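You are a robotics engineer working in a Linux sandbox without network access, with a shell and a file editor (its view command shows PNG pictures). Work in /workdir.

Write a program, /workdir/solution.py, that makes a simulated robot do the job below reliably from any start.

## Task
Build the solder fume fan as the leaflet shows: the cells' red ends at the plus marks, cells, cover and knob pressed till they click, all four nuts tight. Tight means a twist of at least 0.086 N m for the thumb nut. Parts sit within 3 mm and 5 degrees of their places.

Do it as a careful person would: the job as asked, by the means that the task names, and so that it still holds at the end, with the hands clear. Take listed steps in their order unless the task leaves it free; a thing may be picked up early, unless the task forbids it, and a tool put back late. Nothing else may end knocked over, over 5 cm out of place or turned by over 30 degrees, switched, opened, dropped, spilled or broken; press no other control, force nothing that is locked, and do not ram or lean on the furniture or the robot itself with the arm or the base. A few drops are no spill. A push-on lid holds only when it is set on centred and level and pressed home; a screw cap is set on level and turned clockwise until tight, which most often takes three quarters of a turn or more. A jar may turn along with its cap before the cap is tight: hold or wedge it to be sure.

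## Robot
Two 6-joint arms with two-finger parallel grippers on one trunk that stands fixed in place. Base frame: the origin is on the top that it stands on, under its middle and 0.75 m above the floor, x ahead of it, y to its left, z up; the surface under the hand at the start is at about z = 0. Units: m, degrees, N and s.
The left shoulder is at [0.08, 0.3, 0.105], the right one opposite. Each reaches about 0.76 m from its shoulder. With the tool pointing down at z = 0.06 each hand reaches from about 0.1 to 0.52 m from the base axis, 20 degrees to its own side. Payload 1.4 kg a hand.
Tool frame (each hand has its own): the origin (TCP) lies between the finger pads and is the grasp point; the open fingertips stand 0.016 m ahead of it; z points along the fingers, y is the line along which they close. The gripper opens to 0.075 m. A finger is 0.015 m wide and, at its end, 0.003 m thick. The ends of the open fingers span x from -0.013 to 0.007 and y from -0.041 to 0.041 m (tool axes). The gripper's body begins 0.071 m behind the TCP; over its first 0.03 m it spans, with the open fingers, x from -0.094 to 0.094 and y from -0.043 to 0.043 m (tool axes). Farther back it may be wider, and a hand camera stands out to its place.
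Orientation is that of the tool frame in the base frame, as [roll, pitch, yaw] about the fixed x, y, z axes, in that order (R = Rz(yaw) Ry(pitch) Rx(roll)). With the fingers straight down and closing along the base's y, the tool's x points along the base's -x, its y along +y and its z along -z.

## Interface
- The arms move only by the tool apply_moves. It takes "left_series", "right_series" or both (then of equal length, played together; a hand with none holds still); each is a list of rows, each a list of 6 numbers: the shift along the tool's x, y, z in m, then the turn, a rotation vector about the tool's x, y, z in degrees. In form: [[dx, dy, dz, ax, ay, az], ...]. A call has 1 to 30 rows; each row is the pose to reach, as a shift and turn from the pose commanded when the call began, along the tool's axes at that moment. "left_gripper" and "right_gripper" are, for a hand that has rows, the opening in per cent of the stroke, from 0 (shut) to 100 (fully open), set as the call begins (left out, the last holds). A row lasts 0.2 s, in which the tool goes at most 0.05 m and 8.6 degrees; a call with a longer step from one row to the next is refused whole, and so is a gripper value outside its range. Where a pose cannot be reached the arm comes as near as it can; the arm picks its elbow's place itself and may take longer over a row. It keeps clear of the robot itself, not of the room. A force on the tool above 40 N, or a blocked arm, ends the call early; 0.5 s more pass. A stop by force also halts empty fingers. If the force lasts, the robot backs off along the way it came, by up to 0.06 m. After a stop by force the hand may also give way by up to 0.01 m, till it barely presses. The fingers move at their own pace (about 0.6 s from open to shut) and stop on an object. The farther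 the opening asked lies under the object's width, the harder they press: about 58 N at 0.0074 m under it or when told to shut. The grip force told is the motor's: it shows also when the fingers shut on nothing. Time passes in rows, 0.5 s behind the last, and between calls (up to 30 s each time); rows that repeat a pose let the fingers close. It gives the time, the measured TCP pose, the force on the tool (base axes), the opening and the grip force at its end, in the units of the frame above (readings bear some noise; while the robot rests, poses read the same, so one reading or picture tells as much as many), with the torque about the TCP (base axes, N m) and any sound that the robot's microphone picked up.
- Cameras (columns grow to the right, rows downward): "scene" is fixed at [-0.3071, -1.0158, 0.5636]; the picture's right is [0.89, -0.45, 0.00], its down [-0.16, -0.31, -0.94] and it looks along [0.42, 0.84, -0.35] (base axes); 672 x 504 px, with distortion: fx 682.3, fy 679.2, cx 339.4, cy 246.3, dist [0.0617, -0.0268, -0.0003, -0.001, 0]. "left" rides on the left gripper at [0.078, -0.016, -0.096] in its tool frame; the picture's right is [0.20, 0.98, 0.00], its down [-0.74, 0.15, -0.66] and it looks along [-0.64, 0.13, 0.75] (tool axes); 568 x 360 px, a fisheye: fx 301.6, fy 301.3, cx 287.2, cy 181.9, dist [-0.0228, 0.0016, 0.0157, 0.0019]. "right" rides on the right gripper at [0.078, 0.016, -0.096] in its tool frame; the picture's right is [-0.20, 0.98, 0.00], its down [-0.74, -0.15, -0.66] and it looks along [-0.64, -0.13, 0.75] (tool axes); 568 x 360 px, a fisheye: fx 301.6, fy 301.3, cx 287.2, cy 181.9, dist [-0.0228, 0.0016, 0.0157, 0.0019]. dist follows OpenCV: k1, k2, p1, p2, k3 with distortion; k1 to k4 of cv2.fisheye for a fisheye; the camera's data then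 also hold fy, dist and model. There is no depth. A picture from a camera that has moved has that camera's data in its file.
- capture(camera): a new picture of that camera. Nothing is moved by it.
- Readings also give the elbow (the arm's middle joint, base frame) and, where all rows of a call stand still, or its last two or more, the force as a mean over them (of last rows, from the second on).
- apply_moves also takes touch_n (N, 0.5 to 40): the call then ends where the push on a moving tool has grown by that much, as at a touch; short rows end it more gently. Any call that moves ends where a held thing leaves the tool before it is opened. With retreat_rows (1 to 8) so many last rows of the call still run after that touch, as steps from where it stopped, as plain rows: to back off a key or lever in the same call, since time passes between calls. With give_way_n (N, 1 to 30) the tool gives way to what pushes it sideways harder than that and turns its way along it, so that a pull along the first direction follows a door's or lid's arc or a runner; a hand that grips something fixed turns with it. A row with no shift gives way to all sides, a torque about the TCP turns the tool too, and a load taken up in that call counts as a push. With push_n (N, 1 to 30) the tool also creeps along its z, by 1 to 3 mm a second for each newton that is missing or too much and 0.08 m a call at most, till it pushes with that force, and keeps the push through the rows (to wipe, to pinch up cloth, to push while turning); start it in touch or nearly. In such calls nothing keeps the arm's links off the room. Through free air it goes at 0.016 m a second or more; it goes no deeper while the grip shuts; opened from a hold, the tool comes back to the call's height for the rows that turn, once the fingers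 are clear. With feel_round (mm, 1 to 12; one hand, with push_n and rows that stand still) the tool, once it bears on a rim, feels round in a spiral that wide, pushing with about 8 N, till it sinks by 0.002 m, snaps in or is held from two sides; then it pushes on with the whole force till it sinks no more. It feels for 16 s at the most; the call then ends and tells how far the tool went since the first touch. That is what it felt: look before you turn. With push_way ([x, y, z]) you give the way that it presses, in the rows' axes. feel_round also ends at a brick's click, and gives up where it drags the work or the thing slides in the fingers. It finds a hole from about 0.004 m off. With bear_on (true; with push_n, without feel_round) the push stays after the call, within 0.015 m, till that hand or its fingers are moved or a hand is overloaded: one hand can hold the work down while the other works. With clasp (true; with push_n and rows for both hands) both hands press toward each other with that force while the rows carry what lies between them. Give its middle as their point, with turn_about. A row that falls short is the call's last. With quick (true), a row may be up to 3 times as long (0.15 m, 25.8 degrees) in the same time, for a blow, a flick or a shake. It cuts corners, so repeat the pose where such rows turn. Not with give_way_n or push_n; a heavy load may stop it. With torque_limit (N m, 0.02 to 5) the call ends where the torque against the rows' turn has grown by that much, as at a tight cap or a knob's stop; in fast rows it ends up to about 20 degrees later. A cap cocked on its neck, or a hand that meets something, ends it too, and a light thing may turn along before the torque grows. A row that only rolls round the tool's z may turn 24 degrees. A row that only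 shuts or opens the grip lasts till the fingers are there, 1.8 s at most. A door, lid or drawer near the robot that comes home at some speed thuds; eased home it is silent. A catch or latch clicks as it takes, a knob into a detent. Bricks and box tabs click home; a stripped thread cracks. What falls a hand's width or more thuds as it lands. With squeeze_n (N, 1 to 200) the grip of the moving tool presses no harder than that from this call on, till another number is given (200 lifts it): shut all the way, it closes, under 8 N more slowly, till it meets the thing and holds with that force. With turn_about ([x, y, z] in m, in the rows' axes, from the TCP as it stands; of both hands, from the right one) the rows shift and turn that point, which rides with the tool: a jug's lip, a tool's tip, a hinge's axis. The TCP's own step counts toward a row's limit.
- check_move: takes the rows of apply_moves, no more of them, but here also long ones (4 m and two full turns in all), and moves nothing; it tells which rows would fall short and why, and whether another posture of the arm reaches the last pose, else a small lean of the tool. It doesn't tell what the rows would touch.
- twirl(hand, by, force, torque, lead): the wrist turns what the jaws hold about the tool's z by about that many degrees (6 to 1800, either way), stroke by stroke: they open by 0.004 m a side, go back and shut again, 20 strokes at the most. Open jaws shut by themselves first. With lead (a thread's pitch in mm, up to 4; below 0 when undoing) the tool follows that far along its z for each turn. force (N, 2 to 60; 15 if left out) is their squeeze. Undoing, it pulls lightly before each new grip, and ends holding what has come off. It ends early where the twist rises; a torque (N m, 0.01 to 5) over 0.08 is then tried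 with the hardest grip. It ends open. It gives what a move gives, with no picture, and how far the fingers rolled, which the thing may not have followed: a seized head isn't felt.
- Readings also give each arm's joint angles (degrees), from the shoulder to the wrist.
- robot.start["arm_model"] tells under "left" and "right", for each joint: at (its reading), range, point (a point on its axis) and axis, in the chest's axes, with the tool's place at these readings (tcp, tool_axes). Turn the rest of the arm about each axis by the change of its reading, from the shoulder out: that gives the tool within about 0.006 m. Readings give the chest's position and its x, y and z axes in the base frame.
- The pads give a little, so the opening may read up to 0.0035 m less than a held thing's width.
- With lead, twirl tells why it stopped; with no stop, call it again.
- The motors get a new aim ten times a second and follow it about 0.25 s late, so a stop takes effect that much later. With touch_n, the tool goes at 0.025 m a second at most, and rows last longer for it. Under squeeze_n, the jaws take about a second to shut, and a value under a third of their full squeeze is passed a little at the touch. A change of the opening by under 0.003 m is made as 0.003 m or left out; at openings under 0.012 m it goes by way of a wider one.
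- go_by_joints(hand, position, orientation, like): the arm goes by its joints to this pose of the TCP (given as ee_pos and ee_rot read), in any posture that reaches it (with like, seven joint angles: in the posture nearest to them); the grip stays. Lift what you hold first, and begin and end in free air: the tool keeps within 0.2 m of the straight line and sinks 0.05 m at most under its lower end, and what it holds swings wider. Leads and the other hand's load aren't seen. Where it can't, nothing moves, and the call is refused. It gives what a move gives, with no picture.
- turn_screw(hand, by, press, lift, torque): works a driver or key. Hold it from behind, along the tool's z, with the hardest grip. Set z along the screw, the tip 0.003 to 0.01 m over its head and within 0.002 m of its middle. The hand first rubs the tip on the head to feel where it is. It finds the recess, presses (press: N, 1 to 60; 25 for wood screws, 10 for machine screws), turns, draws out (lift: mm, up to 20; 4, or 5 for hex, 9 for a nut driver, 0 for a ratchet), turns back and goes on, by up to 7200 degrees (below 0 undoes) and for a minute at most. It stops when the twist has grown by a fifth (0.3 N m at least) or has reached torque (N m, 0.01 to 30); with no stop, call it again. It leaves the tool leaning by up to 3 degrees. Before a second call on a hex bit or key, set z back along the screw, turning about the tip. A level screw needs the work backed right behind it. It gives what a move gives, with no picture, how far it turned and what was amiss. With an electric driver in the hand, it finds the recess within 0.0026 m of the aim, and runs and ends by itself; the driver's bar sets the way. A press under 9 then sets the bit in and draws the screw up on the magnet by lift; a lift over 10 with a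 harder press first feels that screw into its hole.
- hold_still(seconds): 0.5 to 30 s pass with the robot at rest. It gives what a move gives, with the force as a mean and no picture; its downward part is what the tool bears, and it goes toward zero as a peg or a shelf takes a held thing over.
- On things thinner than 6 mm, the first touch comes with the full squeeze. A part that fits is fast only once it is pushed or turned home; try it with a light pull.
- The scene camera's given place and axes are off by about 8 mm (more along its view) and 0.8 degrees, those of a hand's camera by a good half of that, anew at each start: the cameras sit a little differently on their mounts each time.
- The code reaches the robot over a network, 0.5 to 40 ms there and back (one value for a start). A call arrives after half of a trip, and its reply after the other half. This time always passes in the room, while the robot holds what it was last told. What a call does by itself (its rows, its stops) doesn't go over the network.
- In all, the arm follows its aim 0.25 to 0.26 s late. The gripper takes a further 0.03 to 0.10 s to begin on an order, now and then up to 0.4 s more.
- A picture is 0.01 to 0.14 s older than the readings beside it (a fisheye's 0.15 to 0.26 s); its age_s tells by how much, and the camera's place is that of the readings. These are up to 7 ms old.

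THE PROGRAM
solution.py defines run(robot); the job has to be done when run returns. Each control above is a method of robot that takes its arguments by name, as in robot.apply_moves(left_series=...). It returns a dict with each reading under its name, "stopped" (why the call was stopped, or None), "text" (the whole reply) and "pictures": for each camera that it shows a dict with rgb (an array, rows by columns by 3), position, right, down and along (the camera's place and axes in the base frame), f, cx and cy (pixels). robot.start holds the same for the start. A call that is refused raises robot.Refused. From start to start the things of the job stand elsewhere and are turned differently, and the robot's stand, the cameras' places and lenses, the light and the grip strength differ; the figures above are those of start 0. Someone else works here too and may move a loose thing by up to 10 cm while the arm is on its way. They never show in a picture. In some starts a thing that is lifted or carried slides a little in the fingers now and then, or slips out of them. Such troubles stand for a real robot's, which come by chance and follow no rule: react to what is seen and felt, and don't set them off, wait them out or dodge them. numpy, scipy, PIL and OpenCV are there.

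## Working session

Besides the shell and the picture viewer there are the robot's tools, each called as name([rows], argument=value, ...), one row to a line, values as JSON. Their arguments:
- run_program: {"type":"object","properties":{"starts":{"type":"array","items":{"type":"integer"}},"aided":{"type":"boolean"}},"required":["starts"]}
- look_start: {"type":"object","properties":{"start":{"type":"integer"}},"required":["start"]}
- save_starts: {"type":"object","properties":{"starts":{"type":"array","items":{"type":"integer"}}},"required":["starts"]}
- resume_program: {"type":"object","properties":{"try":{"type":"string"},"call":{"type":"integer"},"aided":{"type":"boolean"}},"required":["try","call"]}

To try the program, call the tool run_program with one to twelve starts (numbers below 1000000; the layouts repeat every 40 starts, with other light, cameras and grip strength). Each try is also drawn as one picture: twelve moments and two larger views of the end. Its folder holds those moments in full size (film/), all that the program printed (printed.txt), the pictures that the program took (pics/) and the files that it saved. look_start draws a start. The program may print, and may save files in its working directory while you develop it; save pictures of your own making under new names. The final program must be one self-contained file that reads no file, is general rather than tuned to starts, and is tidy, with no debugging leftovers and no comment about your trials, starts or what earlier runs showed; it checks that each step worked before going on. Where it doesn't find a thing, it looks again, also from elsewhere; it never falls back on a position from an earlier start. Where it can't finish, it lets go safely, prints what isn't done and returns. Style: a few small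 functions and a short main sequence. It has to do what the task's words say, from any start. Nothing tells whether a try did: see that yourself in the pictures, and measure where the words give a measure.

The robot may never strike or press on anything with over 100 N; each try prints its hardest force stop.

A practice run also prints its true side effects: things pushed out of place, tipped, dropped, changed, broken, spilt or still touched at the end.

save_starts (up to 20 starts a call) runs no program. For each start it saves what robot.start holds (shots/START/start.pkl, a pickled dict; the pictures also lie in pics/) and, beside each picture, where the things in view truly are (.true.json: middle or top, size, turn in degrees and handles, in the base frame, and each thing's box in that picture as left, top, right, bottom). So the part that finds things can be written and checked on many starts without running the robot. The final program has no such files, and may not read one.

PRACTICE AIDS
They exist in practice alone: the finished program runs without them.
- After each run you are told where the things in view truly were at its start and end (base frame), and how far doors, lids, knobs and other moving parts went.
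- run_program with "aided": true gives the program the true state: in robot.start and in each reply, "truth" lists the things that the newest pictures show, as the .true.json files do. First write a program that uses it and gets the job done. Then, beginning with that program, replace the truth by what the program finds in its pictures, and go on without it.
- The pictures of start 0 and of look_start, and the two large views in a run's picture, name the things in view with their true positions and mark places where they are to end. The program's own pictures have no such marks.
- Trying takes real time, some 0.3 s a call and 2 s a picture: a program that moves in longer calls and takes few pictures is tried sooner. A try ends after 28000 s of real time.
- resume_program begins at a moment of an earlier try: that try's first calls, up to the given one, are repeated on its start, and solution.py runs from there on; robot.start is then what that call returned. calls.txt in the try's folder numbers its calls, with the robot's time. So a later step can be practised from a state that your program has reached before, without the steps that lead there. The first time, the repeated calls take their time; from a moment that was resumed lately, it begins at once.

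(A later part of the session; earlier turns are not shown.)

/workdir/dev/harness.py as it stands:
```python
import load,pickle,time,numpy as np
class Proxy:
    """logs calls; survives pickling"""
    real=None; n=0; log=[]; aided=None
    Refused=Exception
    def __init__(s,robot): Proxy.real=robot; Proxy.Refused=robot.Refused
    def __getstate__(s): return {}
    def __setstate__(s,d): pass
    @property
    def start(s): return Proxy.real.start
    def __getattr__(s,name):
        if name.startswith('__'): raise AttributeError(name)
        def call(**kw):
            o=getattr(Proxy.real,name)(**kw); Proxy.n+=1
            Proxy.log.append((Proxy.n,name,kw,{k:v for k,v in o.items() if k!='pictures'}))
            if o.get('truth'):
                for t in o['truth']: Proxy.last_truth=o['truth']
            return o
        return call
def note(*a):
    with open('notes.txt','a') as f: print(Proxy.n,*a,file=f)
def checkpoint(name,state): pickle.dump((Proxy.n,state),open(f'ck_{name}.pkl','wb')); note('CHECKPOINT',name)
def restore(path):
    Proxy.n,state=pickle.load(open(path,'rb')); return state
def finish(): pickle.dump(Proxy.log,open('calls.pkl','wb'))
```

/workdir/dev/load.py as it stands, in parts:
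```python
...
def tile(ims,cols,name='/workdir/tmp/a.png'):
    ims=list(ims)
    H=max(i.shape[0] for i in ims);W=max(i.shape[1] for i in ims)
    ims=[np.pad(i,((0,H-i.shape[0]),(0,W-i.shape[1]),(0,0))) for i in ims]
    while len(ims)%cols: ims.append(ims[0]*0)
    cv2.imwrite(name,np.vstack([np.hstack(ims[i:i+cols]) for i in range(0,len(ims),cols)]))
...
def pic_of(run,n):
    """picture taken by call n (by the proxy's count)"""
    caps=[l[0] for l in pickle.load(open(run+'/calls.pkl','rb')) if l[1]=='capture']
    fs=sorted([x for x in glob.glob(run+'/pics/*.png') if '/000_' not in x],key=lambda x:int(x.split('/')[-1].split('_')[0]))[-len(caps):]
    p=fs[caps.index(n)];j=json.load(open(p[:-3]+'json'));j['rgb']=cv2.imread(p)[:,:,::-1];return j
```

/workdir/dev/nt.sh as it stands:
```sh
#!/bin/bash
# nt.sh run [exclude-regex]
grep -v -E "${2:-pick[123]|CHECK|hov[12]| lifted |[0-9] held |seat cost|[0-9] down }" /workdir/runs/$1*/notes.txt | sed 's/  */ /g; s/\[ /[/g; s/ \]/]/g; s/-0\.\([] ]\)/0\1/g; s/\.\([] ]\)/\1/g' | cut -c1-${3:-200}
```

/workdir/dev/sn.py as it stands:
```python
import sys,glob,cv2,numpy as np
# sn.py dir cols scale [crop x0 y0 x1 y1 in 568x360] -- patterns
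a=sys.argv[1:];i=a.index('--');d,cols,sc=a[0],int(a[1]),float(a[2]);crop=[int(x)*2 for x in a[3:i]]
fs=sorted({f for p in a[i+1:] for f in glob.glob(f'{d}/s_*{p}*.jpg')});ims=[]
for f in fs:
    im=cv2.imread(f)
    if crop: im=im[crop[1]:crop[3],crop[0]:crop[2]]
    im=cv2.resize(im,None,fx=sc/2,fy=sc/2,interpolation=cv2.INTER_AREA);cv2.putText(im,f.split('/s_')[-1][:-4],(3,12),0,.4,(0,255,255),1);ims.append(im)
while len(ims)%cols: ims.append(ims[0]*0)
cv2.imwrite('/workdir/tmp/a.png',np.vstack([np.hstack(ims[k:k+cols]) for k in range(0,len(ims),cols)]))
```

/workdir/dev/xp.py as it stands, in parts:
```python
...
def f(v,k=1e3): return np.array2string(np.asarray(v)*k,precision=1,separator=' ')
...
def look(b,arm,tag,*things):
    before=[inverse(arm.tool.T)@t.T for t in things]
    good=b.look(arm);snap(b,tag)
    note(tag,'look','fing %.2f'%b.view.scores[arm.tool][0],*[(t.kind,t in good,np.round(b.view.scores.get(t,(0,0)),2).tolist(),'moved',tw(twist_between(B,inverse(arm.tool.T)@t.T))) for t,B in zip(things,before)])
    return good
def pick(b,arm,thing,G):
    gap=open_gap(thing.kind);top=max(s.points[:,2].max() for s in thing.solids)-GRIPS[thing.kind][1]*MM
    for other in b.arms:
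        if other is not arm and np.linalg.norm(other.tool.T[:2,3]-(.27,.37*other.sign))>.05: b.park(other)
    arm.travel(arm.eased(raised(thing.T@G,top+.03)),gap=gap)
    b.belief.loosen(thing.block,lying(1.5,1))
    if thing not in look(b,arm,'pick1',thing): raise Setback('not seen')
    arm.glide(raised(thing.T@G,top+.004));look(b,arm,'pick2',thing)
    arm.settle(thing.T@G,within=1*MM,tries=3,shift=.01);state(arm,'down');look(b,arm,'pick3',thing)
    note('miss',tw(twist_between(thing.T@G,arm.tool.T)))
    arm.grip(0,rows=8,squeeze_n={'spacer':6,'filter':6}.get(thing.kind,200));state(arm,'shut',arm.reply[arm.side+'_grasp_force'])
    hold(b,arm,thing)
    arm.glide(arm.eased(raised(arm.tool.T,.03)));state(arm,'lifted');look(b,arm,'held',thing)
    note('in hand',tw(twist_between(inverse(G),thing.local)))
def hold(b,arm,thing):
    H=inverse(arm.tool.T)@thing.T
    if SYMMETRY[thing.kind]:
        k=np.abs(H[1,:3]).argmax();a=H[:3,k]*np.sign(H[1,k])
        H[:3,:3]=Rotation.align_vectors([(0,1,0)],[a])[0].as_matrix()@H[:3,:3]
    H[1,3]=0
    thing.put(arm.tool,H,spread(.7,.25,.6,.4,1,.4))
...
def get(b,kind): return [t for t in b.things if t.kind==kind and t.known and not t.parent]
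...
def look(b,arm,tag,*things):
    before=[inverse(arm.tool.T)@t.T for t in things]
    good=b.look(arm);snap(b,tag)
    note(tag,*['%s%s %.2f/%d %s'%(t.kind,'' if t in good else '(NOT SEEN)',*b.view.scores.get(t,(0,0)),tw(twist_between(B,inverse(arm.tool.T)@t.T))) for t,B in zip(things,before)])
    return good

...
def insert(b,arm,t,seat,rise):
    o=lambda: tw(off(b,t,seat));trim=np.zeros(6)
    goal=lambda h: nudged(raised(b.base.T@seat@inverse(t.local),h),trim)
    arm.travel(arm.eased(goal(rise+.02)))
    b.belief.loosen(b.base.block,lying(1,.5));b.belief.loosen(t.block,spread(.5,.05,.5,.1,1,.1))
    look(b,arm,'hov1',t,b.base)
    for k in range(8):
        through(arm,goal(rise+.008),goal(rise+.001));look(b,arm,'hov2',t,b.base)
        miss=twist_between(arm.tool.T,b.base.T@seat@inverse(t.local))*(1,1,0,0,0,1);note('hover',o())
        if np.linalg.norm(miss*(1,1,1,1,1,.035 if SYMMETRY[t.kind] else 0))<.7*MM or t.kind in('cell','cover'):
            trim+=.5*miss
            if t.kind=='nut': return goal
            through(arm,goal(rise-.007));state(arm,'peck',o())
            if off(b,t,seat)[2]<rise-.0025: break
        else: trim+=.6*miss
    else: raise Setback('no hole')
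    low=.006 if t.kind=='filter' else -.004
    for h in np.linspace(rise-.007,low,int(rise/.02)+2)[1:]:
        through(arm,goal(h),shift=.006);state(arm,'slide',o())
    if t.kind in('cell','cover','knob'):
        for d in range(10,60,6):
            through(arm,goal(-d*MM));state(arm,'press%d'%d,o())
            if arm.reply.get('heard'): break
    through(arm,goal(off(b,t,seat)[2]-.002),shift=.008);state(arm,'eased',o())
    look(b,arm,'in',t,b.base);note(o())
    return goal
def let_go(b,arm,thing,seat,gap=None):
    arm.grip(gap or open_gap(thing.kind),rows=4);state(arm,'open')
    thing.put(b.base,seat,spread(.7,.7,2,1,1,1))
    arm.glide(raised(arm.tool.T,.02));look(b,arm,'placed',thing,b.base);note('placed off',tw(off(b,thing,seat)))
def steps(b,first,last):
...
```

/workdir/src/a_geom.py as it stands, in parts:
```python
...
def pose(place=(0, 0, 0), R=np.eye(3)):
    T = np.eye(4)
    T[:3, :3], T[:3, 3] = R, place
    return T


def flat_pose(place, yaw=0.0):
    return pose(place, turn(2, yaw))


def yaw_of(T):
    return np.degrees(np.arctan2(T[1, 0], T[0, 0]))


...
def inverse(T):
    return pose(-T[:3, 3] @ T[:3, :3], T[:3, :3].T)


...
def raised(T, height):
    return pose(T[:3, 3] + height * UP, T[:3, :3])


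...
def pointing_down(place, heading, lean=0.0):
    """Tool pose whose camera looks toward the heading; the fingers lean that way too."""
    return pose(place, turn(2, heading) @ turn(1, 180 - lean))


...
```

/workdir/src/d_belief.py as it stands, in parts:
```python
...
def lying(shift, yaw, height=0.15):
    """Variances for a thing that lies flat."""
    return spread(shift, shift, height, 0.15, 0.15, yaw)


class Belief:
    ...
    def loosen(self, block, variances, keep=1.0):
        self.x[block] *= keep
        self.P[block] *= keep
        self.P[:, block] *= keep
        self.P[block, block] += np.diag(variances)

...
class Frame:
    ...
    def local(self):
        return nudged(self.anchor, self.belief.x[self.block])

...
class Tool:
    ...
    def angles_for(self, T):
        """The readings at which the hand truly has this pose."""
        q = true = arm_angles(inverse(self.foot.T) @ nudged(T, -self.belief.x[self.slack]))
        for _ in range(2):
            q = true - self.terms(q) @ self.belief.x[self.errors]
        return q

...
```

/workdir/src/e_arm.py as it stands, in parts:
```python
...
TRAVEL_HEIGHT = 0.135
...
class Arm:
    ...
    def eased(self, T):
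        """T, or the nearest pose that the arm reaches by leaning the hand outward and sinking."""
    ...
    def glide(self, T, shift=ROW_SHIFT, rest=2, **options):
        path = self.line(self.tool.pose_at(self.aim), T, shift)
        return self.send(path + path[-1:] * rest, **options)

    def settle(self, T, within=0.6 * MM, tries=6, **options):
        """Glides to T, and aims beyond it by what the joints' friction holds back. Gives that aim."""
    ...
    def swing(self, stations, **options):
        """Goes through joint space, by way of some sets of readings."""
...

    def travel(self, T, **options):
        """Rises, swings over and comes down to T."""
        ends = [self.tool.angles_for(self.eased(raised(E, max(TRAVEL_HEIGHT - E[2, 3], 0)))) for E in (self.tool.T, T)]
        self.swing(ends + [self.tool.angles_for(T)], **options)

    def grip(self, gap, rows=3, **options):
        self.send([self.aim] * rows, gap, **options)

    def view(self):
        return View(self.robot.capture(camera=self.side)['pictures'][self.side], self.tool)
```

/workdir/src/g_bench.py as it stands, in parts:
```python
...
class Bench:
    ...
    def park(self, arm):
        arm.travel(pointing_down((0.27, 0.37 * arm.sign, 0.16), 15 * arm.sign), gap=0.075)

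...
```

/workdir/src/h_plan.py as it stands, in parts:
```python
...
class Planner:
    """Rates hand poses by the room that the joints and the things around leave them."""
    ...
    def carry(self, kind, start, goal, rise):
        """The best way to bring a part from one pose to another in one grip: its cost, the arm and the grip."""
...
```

```bash
cd /workdir; dev/nt.sh 014 "pick[123]|CHECK|hov1|hov2 [a-z]* | lifted |[0-9] held [a-z]* |seat cost|[0-9] down | miss | open |[0-9] in [a-z]* [0-9]|placed [a-z]* [0-9]| eased" 130
```

```text
91 ===== 2 knob
91 plan knob 2.4906280871017987 left lean 10.000000000000028
100 shut t141 lag [-0.1 0 -1.6] F [0.5 -0.2 0.2] Tz 0.01 gap 15.5 57.2 
102 in hand [-0.4 0.1 0.6][0.4 0.1 0.7]
106 hov2 knob(NOT SEEN) 0.00/0 [0 0 0][0 0 0] base 0.69/416 [0.3 0.2 -0.1][0 0 0]
106 hover [0.7 0.6 12.4][0.5 0.1 0.2]
108 hov2 knob(NOT SEEN) 0.00/0 [0 0 0][0 0 0] base 0.73/413 [0.2 0.1 0][0 0 0]
108 hover [0.2 0.7 12.9][0.5 0.2 -0.2]
109 peck t155 lag [0.2 0.7 -3.3] F [0.3 0.1 1.7] Tz 0.04 gap 15.5 [-0.1 0.3 5.9][0.5 0.2 -0.2] 
110 slide t157 lag [0.3 0.8 -4.5] F [0.3 -0.7 2.9] Tz 0.03 gap 15.5 [-0.1 0.3 0.5][0.3 0.1 -0.3] 
111 press10 t159 lag [0.4 0.6 -10.1] F [-1.7 0.3 5.6] Tz 0.01 gap 15.5 [-0.2 0.2 0.1][0.7 0.2 -0.2] 
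112 press16 t160 lag [0.5 0.7 -15.7] F [0.3 -2.7 9.9] Tz 0.02 gap 15.5 [-0.1 0.3 -0.3][0.7 0.2 -0.2] 
113 press22 t162 lag [0.8 0.3 -20.4] F [-0.4 -0.3 10.7] Tz -0.02 gap 15.5 [0.2 -0.1 -1.6][0.8 0.1 0] {'heard': 'snap'}
115 [0.6 0.3 -1][1.1 -0.1 -0.1]
118 placed off [0.3 -0.1 -0.8][0.4 -0.6 -0.1]
118 ===== 3 cover
118 plan cover 0.8458991999871842 right lean 0.0
127 shut t184 lag [-0.9 0.6 -1.1] F [2.6 1.3 1.2] Tz -0.02 gap 56.9 57.9 
129 in hand [0.2 -0.1 0.1][0 0 0.2]
133 hover [1.2 -0.5 24.2][-0.2 0.1 0.1]
134 peck t194 lag [0.7 0.7 -1.1] F [1.5 1.7 -0.3] Tz -0.02 gap 56.9 [0.7 0.2 14.1][0 -0.1 0.2] 
135 slide t195 lag [1.5 -0.1 -1.8] F [-0.6 0.2 0.3] Tz 0.0 gap 56.9 [0.5 0 6.3][-0.3 0.2 0.1] 
136 slide t197 lag [0.8 -0.4 -4.2] F [-0.5 0.8 2.9] Tz 0.01 gap 56.9 [0 -0.3 0.3][-0.2 0.1 0.1] 
137 press10 t199 lag [1 -0.6 -9.9] F [1 1.2 7.8] Tz -0.02 gap 56.9 [0.1 -0.6 -0.1][-0.3 0.1 0.1] 
138 press16 t201 lag [0.9 -0.4 -15.8] F [0.7 0.4 10.7] Tz -0.01 gap 56.9 [0.2 -0.7 -0.2][-0.6 0.3 0.2] 
139 press22 t202 lag [1.3 -0.7 -21.4] F [2.7 0.1 14.1] Tz -0.02 gap 56.9 [0.3 -1 -0.6][-0.7 0.3 0.2] 
140 press28 t204 lag [0.9 0.1 -26.5] F [1.2 0.7 17.5] Tz 0.11 gap 56.9 [0.3 -0.6 -1.5][-0.8 0.5 0.3] {'heard': 'snap'}
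142 [-0.1 0.2 -0.4][-0.3 0 0]
145 placed off [0.1 0.1 -0.5][0 -0.1 0.2]
145 ===== 4 spacer
145 plan spacer 1.3790370583292517 right lean 0.0
153 shut t224 lag [0.4 -0.4 0.2] F [-1 -0.5 -0.1] Tz -0.01 gap 11.2 4.9 
155 in hand [-1 -0.1 -1.4][0 -0.5 -0.5]
159 hover [0 -0.4 58.7][-0.5 0.2 0]
160 peck t234 lag [0.4 -0.7 -2.1] F [-0.5 -0.1 0.6] Tz 0.05 gap 11.5 [-0.1 -0.7 52.1][-0.2 0 0.1] 
161 slide t236 lag [-0.2 -0.4 -2.4] F [0 0.4 0.5] Tz -0.01 gap 11.9 [-0.3 -0.4 34.4][-0.2 0.1 0.1] 
162 slide t238 lag [0.1 0.5 -1.8] F [-0.5 0.6 1] Tz -0.02 gap 11.9 [0.1 0.5 15.8][-0.2 0 0.1] 
163 slide t240 lag [-0.2 -0.3 -4.1] F [-0.5 -0.1 3.5] Tz 0.02 gap 11.9 [-0.3 -0.2 0.1][-0.3 0 0.1] 
165 [0 0.2 0.7][-0.3 -0.1 0.2]
168 placed off [0.2 0.2 0.4][0.2 -0.5 0]
168 ===== 5 spacer
168 plan spacer 1.6337311638129903 right lean 0.0
176 shut t259 lag [-0.8 -1.2 -5.3] F [0.3 0.5 1.3] Tz -0.02 gap 8.6 32.8 
178 in hand [1 -0.1 3.1][0 0.3 -0.4]
182 hover [-0.3 -0.9 57.9][-0.1 -0.1 -0.2]
184 hover [-0.3 -0.3 57.9][-0.1 -0.1 -0.1]
185 peck t272 lag [0.7 0 0.1] F [-0.2 -0.9 0] Tz 0.02 gap 11.5 [0.7 0.8 49.9][0.2 -0.3 -0.1] 
186 slide t274 lag [-0.5 -0.4 -0.6] F [-0.7 -0.3 0.8] Tz 0.02 gap 11.5 [-0.3 0.1 32.6][-0.2 0 0] 
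187 slide t276 lag [-0.6 0.4 -1.2] F [-0.1 0.3 -0.1] Tz 0.0 gap 11.5 [-0.2 1 15.2][-0.2 0 0] 
188 slide t278 lag [-0.2 0 -4.5] F [-0.4 0.7 2.7] Tz -0.02 gap 11.5 [-0.3 0.8 0.5][-0.3 0.1 0] 
190 [-0.3 0.5 0.4][-0.6 0 0.1]
193 placed off [-0.1 0.1 -0.5][0 -0.3 0]
193 ===== 6 spacer
193 plan spacer 1.7097265591460469 left lean 0.0
202 shut t302 lag [-0.2 0 -0.8] F [-0.2 -0.6 1] Tz 0.01 gap 10.8 24.8 
204 held spacer(NOT SEEN) 0.00/0 [0 0 0][0 0 0]
204 in hand [-0.3 0 -0.3][0 0.1 -0.3]
208 hov2 spacer(NOT SEEN) 0.00/0 [0 0 0][0 0 0] base 0.80/335 [0 0.1 -0.1][0 0.1 0]
208 hover [-0.1 -0.2 58.5][0.1 0 0.1]
209 peck t312 lag [0 -0.8 -5.8] F [0 -1.1 3.9] Tz -0.03 gap 10.8 [-0.2 -0.4 55.8][0.7 0.1 0] 
211 hov2 spacer(NOT SEEN) 0.00/0 [0 0 0][0 0 0] base 0.82/335 [0.5 0.4 0.2][0 0 0]
211 hover [0.2 0.8 59.4][0.1 0.1 0]
213 hover [1.1 1.1 59.1][0 0.3 0]
215 hov2 spacer(NOT SEEN) 0.00/0 [0 0 0][0 0 0] base 0.81/330 [0 -0.2 0][0 0 0]
215 hover [-0.2 -0.5 58.1][-0.3 0.2 -0.1]
216 peck t323 lag [0.8 0.3 -6.4] F [-0.3 -4.9 3.8] Tz -0.03 gap 10.8 [-0.1 -0.7 56.4][0.1 0.2 -0.2] 
218 hov2 spacer(NOT SEEN) 0.00/0 [0 0 0][0 0 0] base 0.81/334 [-0.1 -0.1 -0.1][0 0 0.1]
218 hover [-0.8 -0.2 60][0.1 0.2 -0.2]
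219 peck t327 lag [-0.1 -0.3 -6.2] F [-0.6 -1.8 4.3] Tz -0.04 gap 10.8 [-0.7 -0.9 56.2][0.3 0.1 0] 
221 hov2 spacer(NOT SEEN) 0.00/0 [0 0 0][0 0 0] base 0.83/331 [-0.1 -0.1 0.1][0 0 0]
221 hover [-1.1 -0.3 59.4][0.1 0.1 0.1]
223 hov2 spacer(NOT SEEN) 0.00/0 [0 0 0][0 0 0] base 0.82/332 [-0.4 -0.3 -0.1][0 0 0.1]
223 hover [-0.8 -0.4 59.7][0.1 0.1 0.2]
225 hov2 spacer(NOT SEEN) 0.00/0 [0 0 0][0 0 0] base 0.78/332 [0.2 0.2 0][0 0 0]
225 hover [-0.1 -0.5 58.5][0 0.1 0.2]
226 peck t338 lag [0.7 -1 -5.7] F [0.2 -1 2.5] Tz 0.0 gap 10.8 [1 -0.9 55.7][0.4 0.2 -0.1] 
```

```bash
cd /workdir/runs/014_start0; python3 /workdir/dev/sn.py . 4 2.5 230 150 350 240 -- 106_ 155_ 158_ 159_ 178_ 184_ 200_ 201_ 204_ 208_ 213_ 225_;  ls s_19[5-9]* s_20* | tr '\n' ' '
```

```text
s_196_pick1.jpg s_198_pick2.jpg s_201_pick3.jpg s_204_held.jpg s_206_hov1.jpg s_208_hov2.jpg 
```

View /workdir/tmp/a.png

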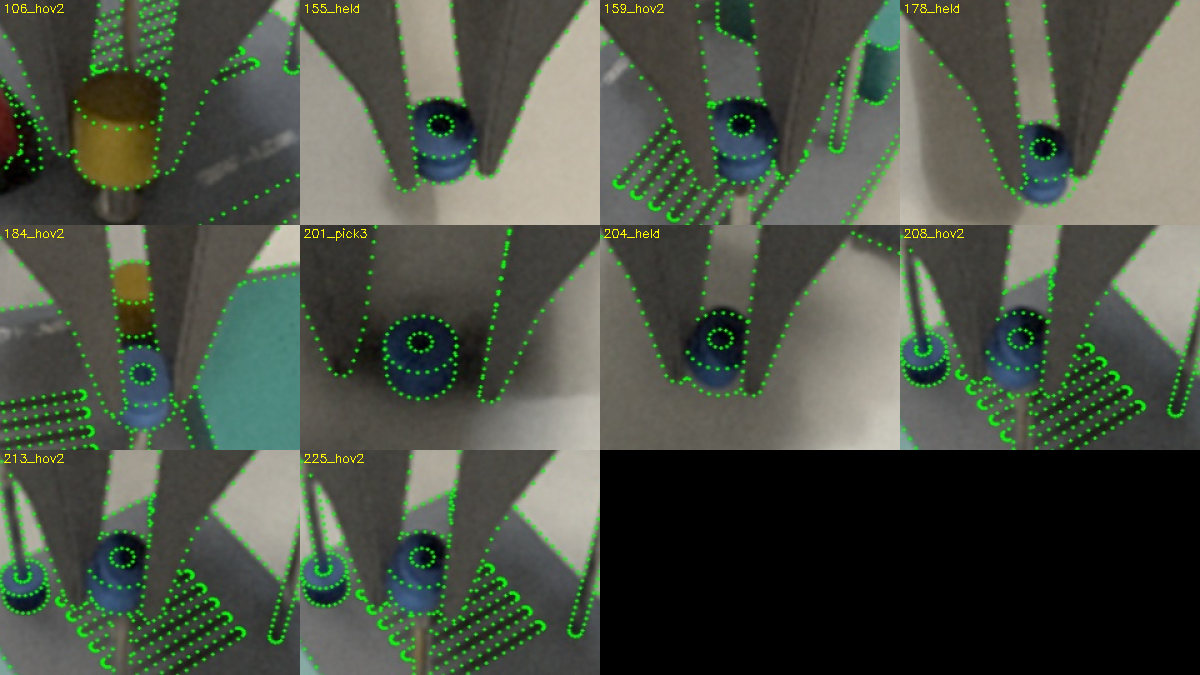

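```bash
cd /workdir/runs/014_start0; python3 -c "
import pickle
for n,name,kw,o in pickle.load(open('calls.pkl','rb')):
    if name=='apply_moves' and (152<=n<=161 or 175<=n<=186 or 200<=n<=210):
        s='left' if 'left_series' in kw else 'right';print(n,len(kw[s+'_series']),{k:v for k,v in kw.items() if 'series' not in k},o['t'],o[s+'_finger_gap'],o[s+'_grasp_force'])
"; cd /workdir/dev; cat > t_dbg.py <<'EOF'
from xp import *
run='/workdir/runs/014_start0';ims=[]
for n in (201,204,208,155,159,178,184,106):
    im=pic_of(run,n)['rgb'][::-1,::-1,::-1][160:230,255:325];ims.append(cv2.resize((255*np.clip(im/170,0,1)**.55).astype(np.uint8),None,fx=4,fy=4,interpolation=cv2.INTER_CUBIC))
tile(ims,4)
EOF
python3 t_dbg.py
```

```text
153 8 {'squeeze_n': 6, 'right_gripper': 0.0} 223.8 0.0112 4.9
154 5 {} 225.3 0.0112 5.2
156 13 {} 228.7 0.0112 4.7
158 12 {} 231.8 0.0112 5.0
160 7 {} 233.9 0.0115 8.3
161 7 {} 235.8 0.0119 8.3
176 8 {'squeeze_n': 6, 'right_gripper': 0.0} 258.6 0.0086 32.8
177 6 {} 260.4 0.0086 32.4
179 13 {} 263.7 0.0086 32.4
181 12 {} 266.9 0.0086 32.7
183 10 {} 269.5 0.0086 32.5
185 7 {} 272.1 0.0115 7.3
186 8 {} 274.2 0.0115 8.4
200 3 {} 298.5 0.0245 0.1
202 8 {'squeeze_n': 6, 'left_gripper': 0.0} 301.5 0.0108 24.8
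203 5 {} 303.1 0.0108 24.4
205 16 {} 307.1 0.0108 25.0
207 12 {} 310.3 0.0108 25.2
209 6 {} 312.2 0.0108 24.6
210 12 {} 315.2 0.0108 24.8
```

View /workdir/tmp/a.png

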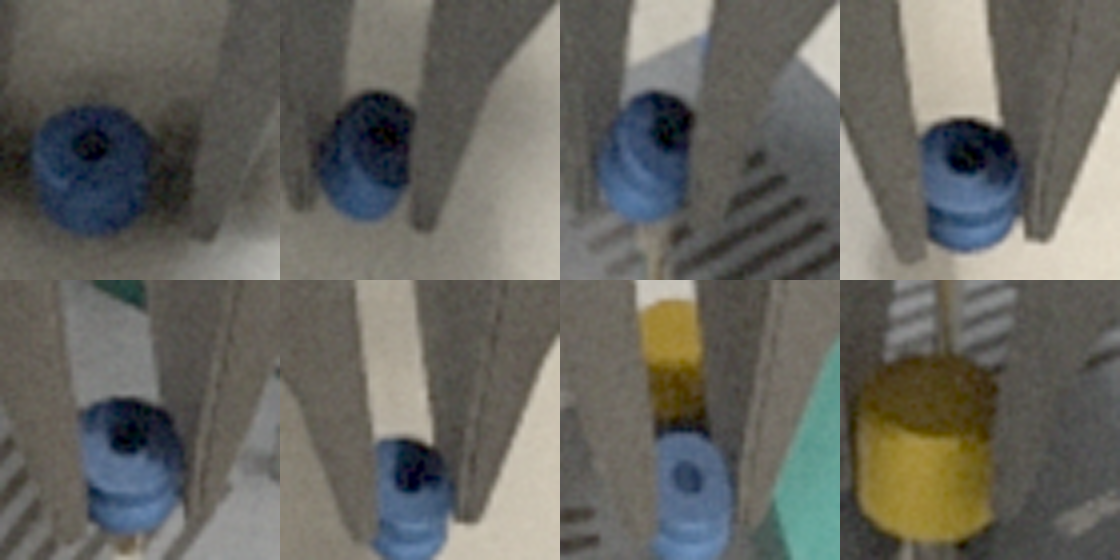

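```bash
cd /workdir; grep CHECK runs/014_start0/notes.txt | tr '\n' ' '; cat > solution.py <<'EOF'
import sys; sys.path.insert(0,'/workdir/dev')
from xp import *
def run(robot):
    r=Proxy(robot);b=restore('/workdir/runs/014_start0/ck_d5.pkl');rng=np.random.default_rng(0);ims=[]
    try:
        for t,arm in zip(get(b,'spacer'),b.arms[:1]*2):
            b.park(b.arms[1])
            for k in range(8):
                c,_,G=Planner(b,t).carry('spacer',t.T,t.T,.01)
                G=pointing_down((0,0,.017),-60+rng.uniform(-50,50)-yaw_of(t.T))
                arm.travel(raised(t.T@G,.03),gap=.0248) if k==0 else arm.glide(raised(t.T@G,.02),gap=.0248)
                b.belief.loosen(t.block,lying(2,1));b.look(arm)
                dy=(0,1.5,-1.5,0,2.5,0,1.5,0)[k];dz=(0,0,0,2,0,0,0,3)[k]
                arm.settle(t.T@G@pose((0,dy*MM,-dz*MM)),within=1*MM,tries=2,shift=.01);b.look(arm)
                H=inverse(arm.tool.T)@t.T
                if k in(5,6): arm.grip(.0155,rows=2)
                arm.grip(.0105,rows=4);g0=arm.tool.gap,arm.reply[arm.side+'_grasp_force']
                hold(b,arm,t);T0=arm.tool.T
                arm.glide(raised(T0,.03));good=b.look(arm)
                note(k,'H',f(H[:3,3]),'grip',g0,'seen',t in good,np.round(b.view.scores[t],2),f(t.local[:3,3]))
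                ims.append(cv2.resize((255*np.clip(b.view.rgb[::-1,::-1,::-1][165:225,260:320]/170,0,1)**.55).astype(np.uint8),None,fx=2.5,fy=2.5,interpolation=cv2.INTER_CUBIC))
                arm.glide(raised(T0,-.002),shift=.01);T=flat_pose(t.T[:3,3]*(1,1,0),yaw_of(t.T));arm.grip(.0248);t.put(None,T,lying(1.5,1))
        tile(ims,8)
    finally: finish()
EOF
```

```text
102 CHECKPOINT h2 118 CHECKPOINT d2 129 CHECKPOINT h3 145 CHECKPOINT d3 155 CHECKPOINT h4 168 CHECKPOINT d4 178 CHECKPOINT h5 193 CHECKPOINT d5 204 CHECKPOINT h6 
```

resume_program(try="014_start0", call=193)

```text
start 0: the program ran to its end; ended at 507 s after 159 calls; force stops 0; side effects: none; picture: runs/015_start0/film.png
truly, at the start (base frame, m): fume fan base middle [0.19, -0.067, 0.037], turned -170.0 degrees; rubber spacer middle [0.224, 0.082, 0.005], turned 175.0 degrees; rubber spacer middle [0.174, 0.088, 0.005], turned 149.0 degrees; rubber spacer middle [0.181, 0.051, 0.005], turned 111.0 degrees; rubber spacer middle [0.32, -0.083, 0.005], turned 92.0 degrees; square fan middle [0.465, 0.112, 0.013], turned -55.0 degrees; filter frame middle [0.471, -0.158, 0.006], turned -156.0 degrees; carbon filter middle [0.042, -0.099, 0.005], turned -76.0 degrees; fan guard middle [0.368, 0.022, 0.016], turned -92.0 degrees; round cell middle [0.352, 0.121, 0.014], turned -92.0 degrees; round cell middle [0.39, 0.12, 0.014], turned 88.0 degrees; thumb nut middle [0.135, 0.119, 0.006], turned 124.0 degrees; thumb nut middle [0.123, 0.021, 0.006], turned -149.0 degrees; thumb nut middle [0.195, 0.136, 0.006], turned -33.0 degrees; thumb nut middle [0.273, 0.154, 0.006], turned 137.0 degrees; cell cover middle [0.34, -0.17, 0.012], turned -139.0 degrees
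truly, at the end (base frame, m): fume fan base middle [0.19, -0.068, 0.037], turned -170.0 degrees; rubber spacer middle [0.179, 0.084, 0.005], turned 161.0 degrees; rubber spacer middle [0.181, 0.051, 0.005], turned 88.0 degrees; rubber spacer middle [0.13, -0.112, 0.021], turned 122.0 degrees; square fan middle [0.465, 0.112, 0.013], turned -55.0 degrees; filter frame middle [0.471, -0.158, 0.006], turned -156.0 degrees; carbon filter middle [0.042, -0.099, 0.005], turned -76.0 degrees; fan guard middle [0.369, 0.022, 0.016], turned -92.0 degrees; thumb nut middle [0.135, 0.119, 0.006], turned 124.0 degrees; thumb nut middle [0.123, 0.021, 0.006], turned -149.0 degrees; thumb nut middle [0.195, 0.136, 0.006], turned -33.0 degrees; thumb nut middle [0.273, 0.154, 0.006], turned 137.0 degrees; cell cover middle [0.23, -0.069, 0.028], turned -170.0 degrees; speed knob middle [0.18, -0.035, 0.026], turned 69.0 degrees; green t-shirt middle [0.326, -0.345, 0.024], its own corners (two of the hem, then the upper outer ends) [[0.319, -0.315, 0.001], [0.307, -0.337, 0.001], [0.35, -0.394, 0.001], [0.246, -0.328, 0.007]], the middle of its top edge [0.387, -0.344, 0.01], 23% lying open; fan parts holder middle [0.371, 0.074, 0.007], turned -92.0 degrees
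```

```bash
cd /workdir; dev/nt.sh 015
```

```text
202 0 H [1.4 -0.7 17.6] grip (0.0112, 5.3) seen True [0.71 31.07] [0.4 0.1 16.1]
212 1 H [-0.3 -0.8 17.1] grip (0.0112, 5.9) seen True [0.58 31.96] [-1.1 0 16.4]
221 2 H [-0.2 0.9 17.9] grip (0.0115, 7.0) seen True [0.58 30.96] [-1.1 0.1 16.7]
231 3 H [0.2 -0.8 19.3] grip (0.0115, 6.4) seen True [0.71 30.94] [0 0.1 18.5]
240 4 H [0.4 -2.2 18.7] grip (0.0115, 5.9) seen True [0.79 32.98] [0.4 0.1 18.2]
251 5 H [-0.4 -0.1 16.4] grip (0.0115, 6.6) seen True [0.92 31] [-0.9 0.2 16.1]
261 6 H [0.5 -1.5 17.9] grip (0.0115, 4.6) seen True [0.61 33.06] [0.6 0.1 16.9]
271 7 H [-0.4 0.6 20.8] grip (0.0112, 5.3) seen True [0.76 29.86] [-0.4 0.2 20.5]
282 0 H [0 0.1 17.5] grip (0.0112, 5.7) seen True [0.63 32.04] [-0.5 0 16.3]
291 1 H [0 -0.9 18.2] grip (0.0112, 6.4) seen True [0.92 30.98] [-0.6 0.2 17.4]
301 2 H [-0.1 2.1 17.6] grip (0.0115, 7.0) seen True [0.89 31.97] [-0.8 0.2 17.1]
310 3 H [0.1 0 20.9] grip (0.0115, 4.9) seen True [0.71 33.87] [0.5 0.1 20.2]
320 4 H [-0.2 -2.7 17] grip (0.0122, 9.4) seen True [0.52 37.91] [-1.9 0 15.7]
331 5 H [-0.2 0.1 17.3] grip (0.0112, 5.8) seen True [0.67 30.98] [-0.4 0.1 16.9]
341 6 H [-0.3 -1 19.2] grip (0.0112, 7.0) seen True [0.8 29.93] [-1.5 0.1 17]
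350 7 H [-0.3 -0.5 22] grip (0.0115, 7.3) seen True [0.63 32.78] [-1.1 0.1 20.5]
```

View /workdir/tmp/a.png

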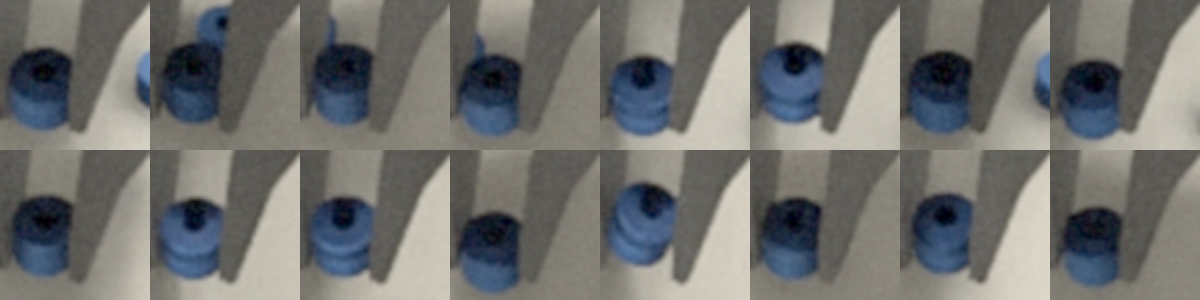

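```bash
cd /workdir; python3 - <<'EOF'
s=open('dev/xp.py').read()
s=s.replace("arm.grip(0,rows=8,squeeze_n={'spacer':6,'filter':6}.get(thing.kind,200))","arm.grip({'spacer':.0105,'filter':.036}.get(thing.kind,0),rows=4,squeeze_n=200)")
s=s.replace("good=b.look(arm);snap","good=b.look(arm,least=.42);snap")
open('dev/xp.py','w').write(s)
EOF
cat > solution.py <<'EOF'
import sys; sys.path.insert(0,'/workdir/dev')
from xp import *
def run(robot):
    r=Proxy(robot);b=restore('/workdir/runs/014_start0/ck_d5.pkl')
    try: steps(b,6,13)
    finally: finish()
EOF
```

```text
(no output)
```

resume_program(try="014_start0", call=193)

```text
start 0: the program crashed; ended at 370 s after 53 calls; force stops 0; side effects: as ball was pushed out of place; ff base is still touched; picture: runs/016_start0/film.png
truly, at the start (base frame, m): fume fan base middle [0.19, -0.067, 0.037], turned -170.0 degrees; rubber spacer middle [0.224, 0.082, 0.005], turned 175.0 degrees; rubber spacer middle [0.174, 0.088, 0.005], turned 149.0 degrees; rubber spacer middle [0.181, 0.051, 0.005], turned 111.0 degrees; rubber spacer middle [0.32, -0.083, 0.005], turned 92.0 degrees; square fan middle [0.465, 0.112, 0.013], turned -55.0 degrees; filter frame middle [0.471, -0.158, 0.006], turned -156.0 degrees; carbon filter middle [0.042, -0.099, 0.005], turned -76.0 degrees; fan guard middle [0.368, 0.022, 0.016], turned -92.0 degrees; round cell middle [0.352, 0.121, 0.014], turned -92.0 degrees; round cell middle [0.39, 0.12, 0.014], turned 88.0 degrees; thumb nut middle [0.135, 0.119, 0.006], turned 124.0 degrees; thumb nut middle [0.123, 0.021, 0.006], turned -149.0 degrees; thumb nut middle [0.195, 0.136, 0.006], turned -33.0 degrees; thumb nut middle [0.273, 0.154, 0.006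], turned 137.0 degrees; cell cover middle [0.34, -0.17, 0.012], turned -139.0 degrees
truly, at the end (base frame, m): fume fan base middle [0.475, 0.134, 0.066], turned -101.0 degrees; rubber spacer middle [0.121, -0.062, 0.005], turned 167.0 degrees; rubber spacer middle [0.456, 0.122, 0.049], turned 109.0 degrees; rubber spacer middle [0.495, 0.065, 0.042], turned -168.0 degrees; square fan middle [0.465, 0.112, 0.013], turned -55.0 degrees; filter frame middle [0.471, -0.158, 0.006], turned -156.0 degrees; carbon filter middle [0.042, -0.099, 0.005], turned -76.0 degrees; fan guard middle [0.369, 0.022, 0.016], turned -92.0 degrees; thumb nut middle [0.135, 0.119, 0.006], turned 124.0 degrees; thumb nut middle [0.123, 0.021, 0.006], turned -149.0 degrees; thumb nut middle [0.195, 0.136, 0.006], turned -33.0 degrees; thumb nut middle [0.273, 0.154, 0.006], turned 137.0 degrees; cell cover middle [0.49, 0.173, 0.061], turned -101.0 degrees; speed knob middle [0.441, 0.138, 0.056], turned 138.0 degrees; ball top middle [0.468, 0.213, 0.022], turned -95.0 degrees; fan parts holder middle [0.371, 0.074, 0.007], turned -92.0 degrees
Traceback (most recent call last):
  File "solution.py", line 5, in run
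    try: steps(b,6,13)
         ~~~~~^^^^^^^^
  File "/workdir/dev/xp.py", line 113, in steps
    arm,G,t=plan(b,kind,seat,rise+.004);pick(b,arm,t,G);seat=seat_pose(b,arm,t,seat,rise+.004)
                                        ~~~~^^^^^^^^^^^
  File "/workdir/dev/xp.py", line 24, in pick
    if thing not in look(b,arm,'pick1',thing): raise Setback('not seen')
                                               ^^^^^^^^^^^^^^^^^^^^^^^^^
load.Setback: not seen
```

```bash
cd /workdir; dev/nt.sh 016 "pick[123] [a-z]* |CHECK|hov1|hov2 [a-z]* | lifted |[0-9] held [a-z]* |seat cost|[0-9] down | miss | open |[0-9] in [a-z]* [0-9]|placed [a-z]* [0-9]| eased" 130
```

```text
193 ===== 6 spacer
193 plan spacer 1.7097265591460469 left lean 0.0
202 shut t300 lag [-0.3 0.5 -1.1] F [-0.5 1.1 0.9] Tz 0.02 gap 11.5 5.3 
204 in hand [0.2 0 0][0.1 0 -0.3]
208 hover [0 -0.8 58.6][0 -0.3 0.2]
210 hover [0.2 0.4 58.9][0.3 -0.4 0.1]
211 peck t313 lag [0.5 -0.4 -1.1] F [-0.6 -0.6 0.6] Tz 0.0 gap 11.9 [0.3 -0.1 51.1][0 -0.1 -0.2] 
212 slide t315 lag [0.4 0.3 -2.7] F [0 0.5 0.1] Tz 0.0 gap 11.9 [0.3 0.6 34.7][0 0 -0.3] 
213 slide t317 lag [0 -0.1 -3.1] F [0.3 0 1] Tz -0.02 gap 11.9 [-0.1 0.3 17][0 0 -0.3] 
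214 slide t319 lag [-0.4 -0.1 -3.7] F [0.2 -0.7 2.4] Tz 0.0 gap 11.9 [-0.4 0.4 -0.3][0 0.1 -0.3] 
216 [0.2 0.3 -0.2][0 -0.1 -0.4]
219 placed off [0 0.1 -0.2][-0.3 0.3 0]
219 ===== 7 spacer
219 plan spacer 1.8192290827814603 right lean 0.0
228 shut t341 lag [-1 -0.1 0.9] F [0.5 2.5 0.9] Tz 0.03 gap 11.2 4.4 
230 in hand [-0.3 -0.1 -2][0.1 -0.3 0.3]
234 hover [-0.6 0.1 58.8][-0.3 0 0]
235 peck t351 lag [-0.9 0 -1.4] F [-0.6 -0.1 0.9] Tz 0.03 gap 11.2 [-0.8 0 51.4][-0.4 0.1 0] 
236 slide t353 lag [0 0.8 -0.5] F [0.2 0.5 -0.4] Tz 0.0 gap 11.2 [0.2 0.7 32.5][-0.2 0 0.1] 
237 slide t356 lag [0.8 -0.4 -0.8] F [0.5 0 -0.7] Tz -0.02 gap 11.2 [0.9 -0.7 14.8][-0.4 0.1 0] 
238 slide t358 lag [-0.3 -1.1 -1.9] F [-0.5 0.4 0.2] Tz 0.01 gap 11.2 [0.1 -1.4 -2.1][-0.4 0 0.1] 
240 [-0.3 -1.4 -2.8][-0.3 0.1 0.1]
243 placed spacer(NOT SEEN) 0.00/0 [0.2 0.1 0][0 0 0] base(NOT SEEN) 0.00/0 [0.1 0.2 0][0 0 0]
243 placed off [0 0 0][0 0 0]
243 ===== 8 fan
243 plan fan 2.536424275991986 left lean 10.000000000000028
246 pick1 fan(NOT SEEN) 0.00/0 [-0.2 1.5 0.3][-0.1 -0.1 -0.1]
```

```bash
cd /workdir/runs/016_start0; grep -E "^2(3[1-9]|4[0-3])" notes.txt | grep -v slide | sed 's/  */ /g' | cut -c1-220; python3 /workdir/dev/sn.py . 2 1 -- 232_ 234_ 240_ 243_
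```

```text
232 hov1 spacer 0.84/32 [ 0.2 -0. -0.3][-0. -0.2 -0. ] base(NOT SEEN) 0.00/0 [-0.1 0.1 -0.1][ 0. -0. -0.1]
234 hov2 spacer 0.84/32 [ 0.1 -0. -0.1][-0. -0.1 -0. ] base(NOT SEEN) 0.00/0 [ 0.1 -0.3 0.1][ 0. -0. 0.]
234 hover [-0.6 0.1 58.8][-0.3 0. 0. ]
235 peck t351 lag [-0.9 -0. -1.4] F [-0.6 -0.1 0.9] Tz 0.03 gap 11.2 [-0.8 -0. 51.4][-0.4 0.1 0. ] 
239 eased t359 lag [-0.6 -1.1 -1.4] F [-0.1 0.7 0.5] Tz -0.02 gap 11.2 [-0.4 -1.3 -2.7][-0.4 0.1 0.1] 
240 in spacer 0.85/15 [ 0. 0. -0.1][-0. 0. -0.] base(NOT SEEN) 0.00/0 [-0. -0.2 -0.2][-0. -0. -0.]
240 [-0.3 -1.4 -2.8][-0.3 0.1 0.1]
241 open t360 lag [-1. -0.5 -0.5] F [-1.4 -0.5 -0.6] Tz -0.06 gap 25.2 
243 placed spacer(NOT SEEN) 0.00/0 [0.2 0.1 0. ][-0. 0. -0.] base(NOT SEEN) 0.00/0 [0.1 0.2 0. ][-0. 0. -0.]
243 placed off [0. 0. 0.][-0. -0. 0.]
243 CHECKPOINT d7
243 ===== 8 fan
243 plan fan 2.536424275991986 left lean 10.000000000000028
```

View /workdir/tmp/a.png

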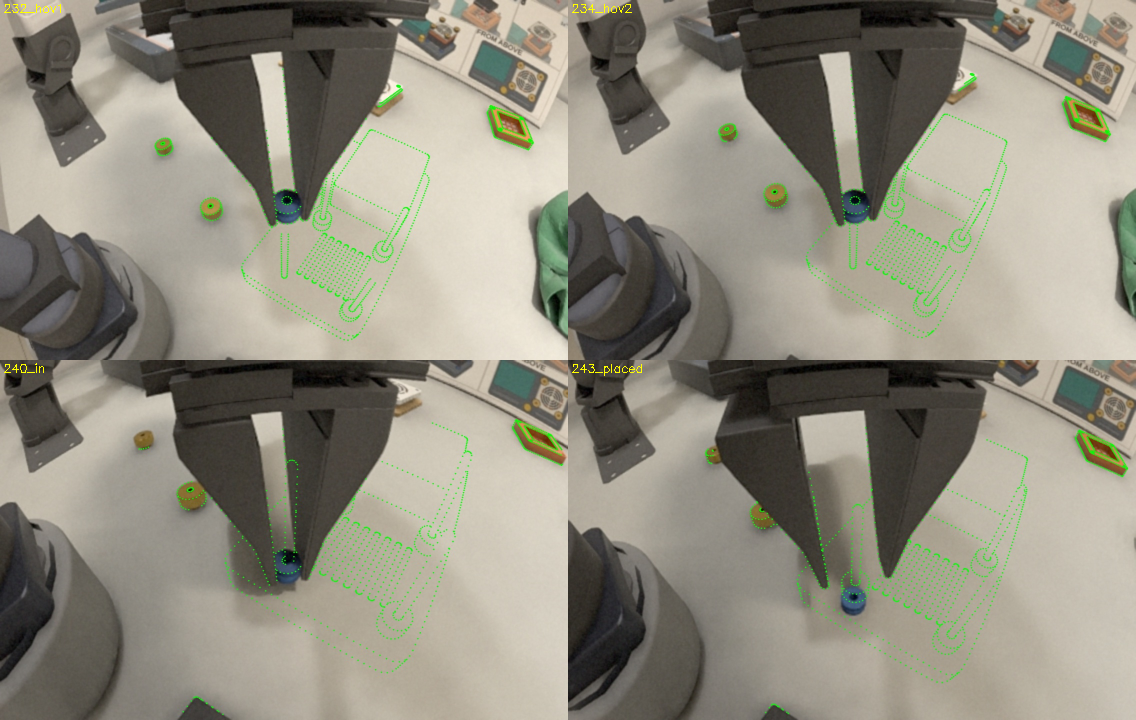

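```bash
cd /workdir/runs/016_start0; python3 -c "
import pickle
for n,name,kw,o in pickle.load(open('calls.pkl','rb')):
    if name=='apply_moves' and (214<=n<=221):
        s='left';print(n,[k for k in kw if 'series' in k],o['t'],o[s+'_finger_gap'],o[s+'_grasp_force'],o[s+'_ft_force'],o[s+'_ee_pos'],o.get('heard'))
"; ls film; python3 /workdir/dev/sn.py . 2 1 -- 216_ 219_; python3 -c "
import cv2,numpy as np,glob
a=cv2.imread('/workdir/tmp/a.png');fs=sorted(glob.glob('film/*'))
b=np.hstack([cv2.resize(cv2.imread(f),(568,426)) for f in fs[-3:-1]]);cv2.imwrite('/workdir/tmp/a.png',np.vstack([a,b]))"
```

```text
214 ['left_series'] 318.8 0.0119 8.9 [0.2, -0.7, 2.4] [0.172, -0.0589, 0.0361] None
215 ['left_series'] 319.9 0.0119 8.8 [-0.2, 1.0, 0.5] [0.1718, -0.0589, 0.0361] None
217 ['left_series'] 321.6 0.0248 0.1 [0.1, -0.6, -0.5] [0.1721, -0.059, 0.0355] None
218 ['left_series'] 322.9 0.0248 0.1 [-0.8, -0.5, -0.9] [0.1723, -0.0587, 0.0509] None
220 ['left_series'] 329.8 0.0425 0.1 [1.4, 0.3, -6.0] [0.2703, 0.3725, 0.1503] None
221 ['right_series'] 334.5 0.0425 0.1 [0.9, -0.7, -6.3] [0.2703, 0.3725, 0.1503] None
00_282s.png
01_282s.png
02_298s.png
03_298s.png
04_315s.png
05_315s.png
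06_335s.png
07_335s.png
08_353s.png
09_353s.png
10_370s.png
11_370s.png
```

View /workdir/tmp/a.png

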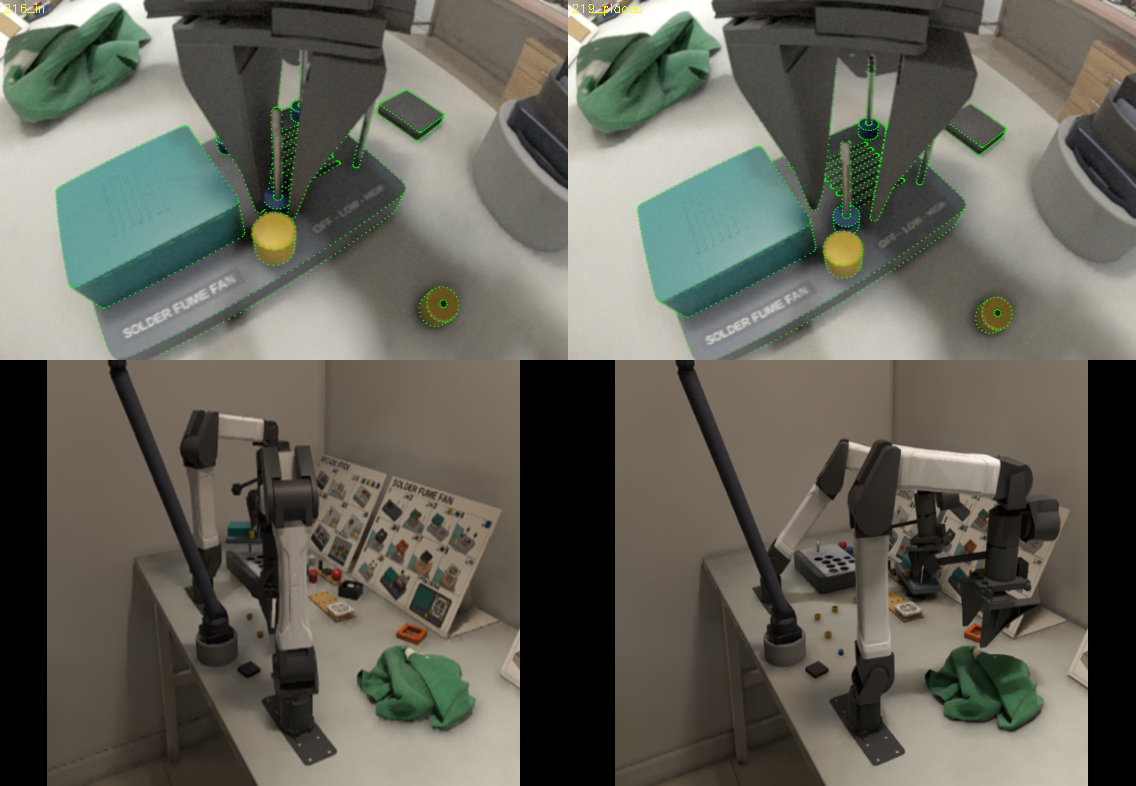

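```bash
cd /workdir; python3 - <<'EOF'
s=open('dev/xp.py').read()
s=s.replace("arm.glide(raised(arm.tool.T,.02));look(b,arm,'placed'","arm.glide(raised(arm.tool.T,max(.02,.095-arm.tool.T[2,3]) if thing.kind!='cell' else .04));look(b,arm,'placed'")
s=s.replace("    look(b,arm,'hov1',t,b.base)\n    for k","    assert b.base in look(b,arm,'hov1',t,b.base)\n    for k")
open('dev/xp.py','w').write(s)
s=open('src/e_arm.py').read()
a=s.index("    def travel(");b=s.index("    def grip(")
s=s[:a]+'''    def travel(self, T, gap=None):
        """Rises, swings over and comes down to T. The fingers move only once the hand is up."""
        up, over = (self.eased(raised(E, max(TRAVEL_HEIGHT - E[2, 3], 0))) for E in (self.tool.T, T))
        if up[2, 3] > self.tool.T[2, 3] + 5 * MM:
            self.glide(up, rest=0)
        self.swing([self.tool.angles_for(E) for E in (over, T)], gap=gap)

'''+s[b:]
open('src/e_arm.py','w').write(s)
EOF
cat > solution.py <<'EOF'
import sys; sys.path.insert(0,'/workdir/dev')
from xp import *
def run(robot):
    r=Proxy(robot);b=restore('/workdir/runs/016_start0/ck_d6.pkl')
    try: steps(b,7,13)
    finally: finish()
EOF
```

```text
(no output)
```

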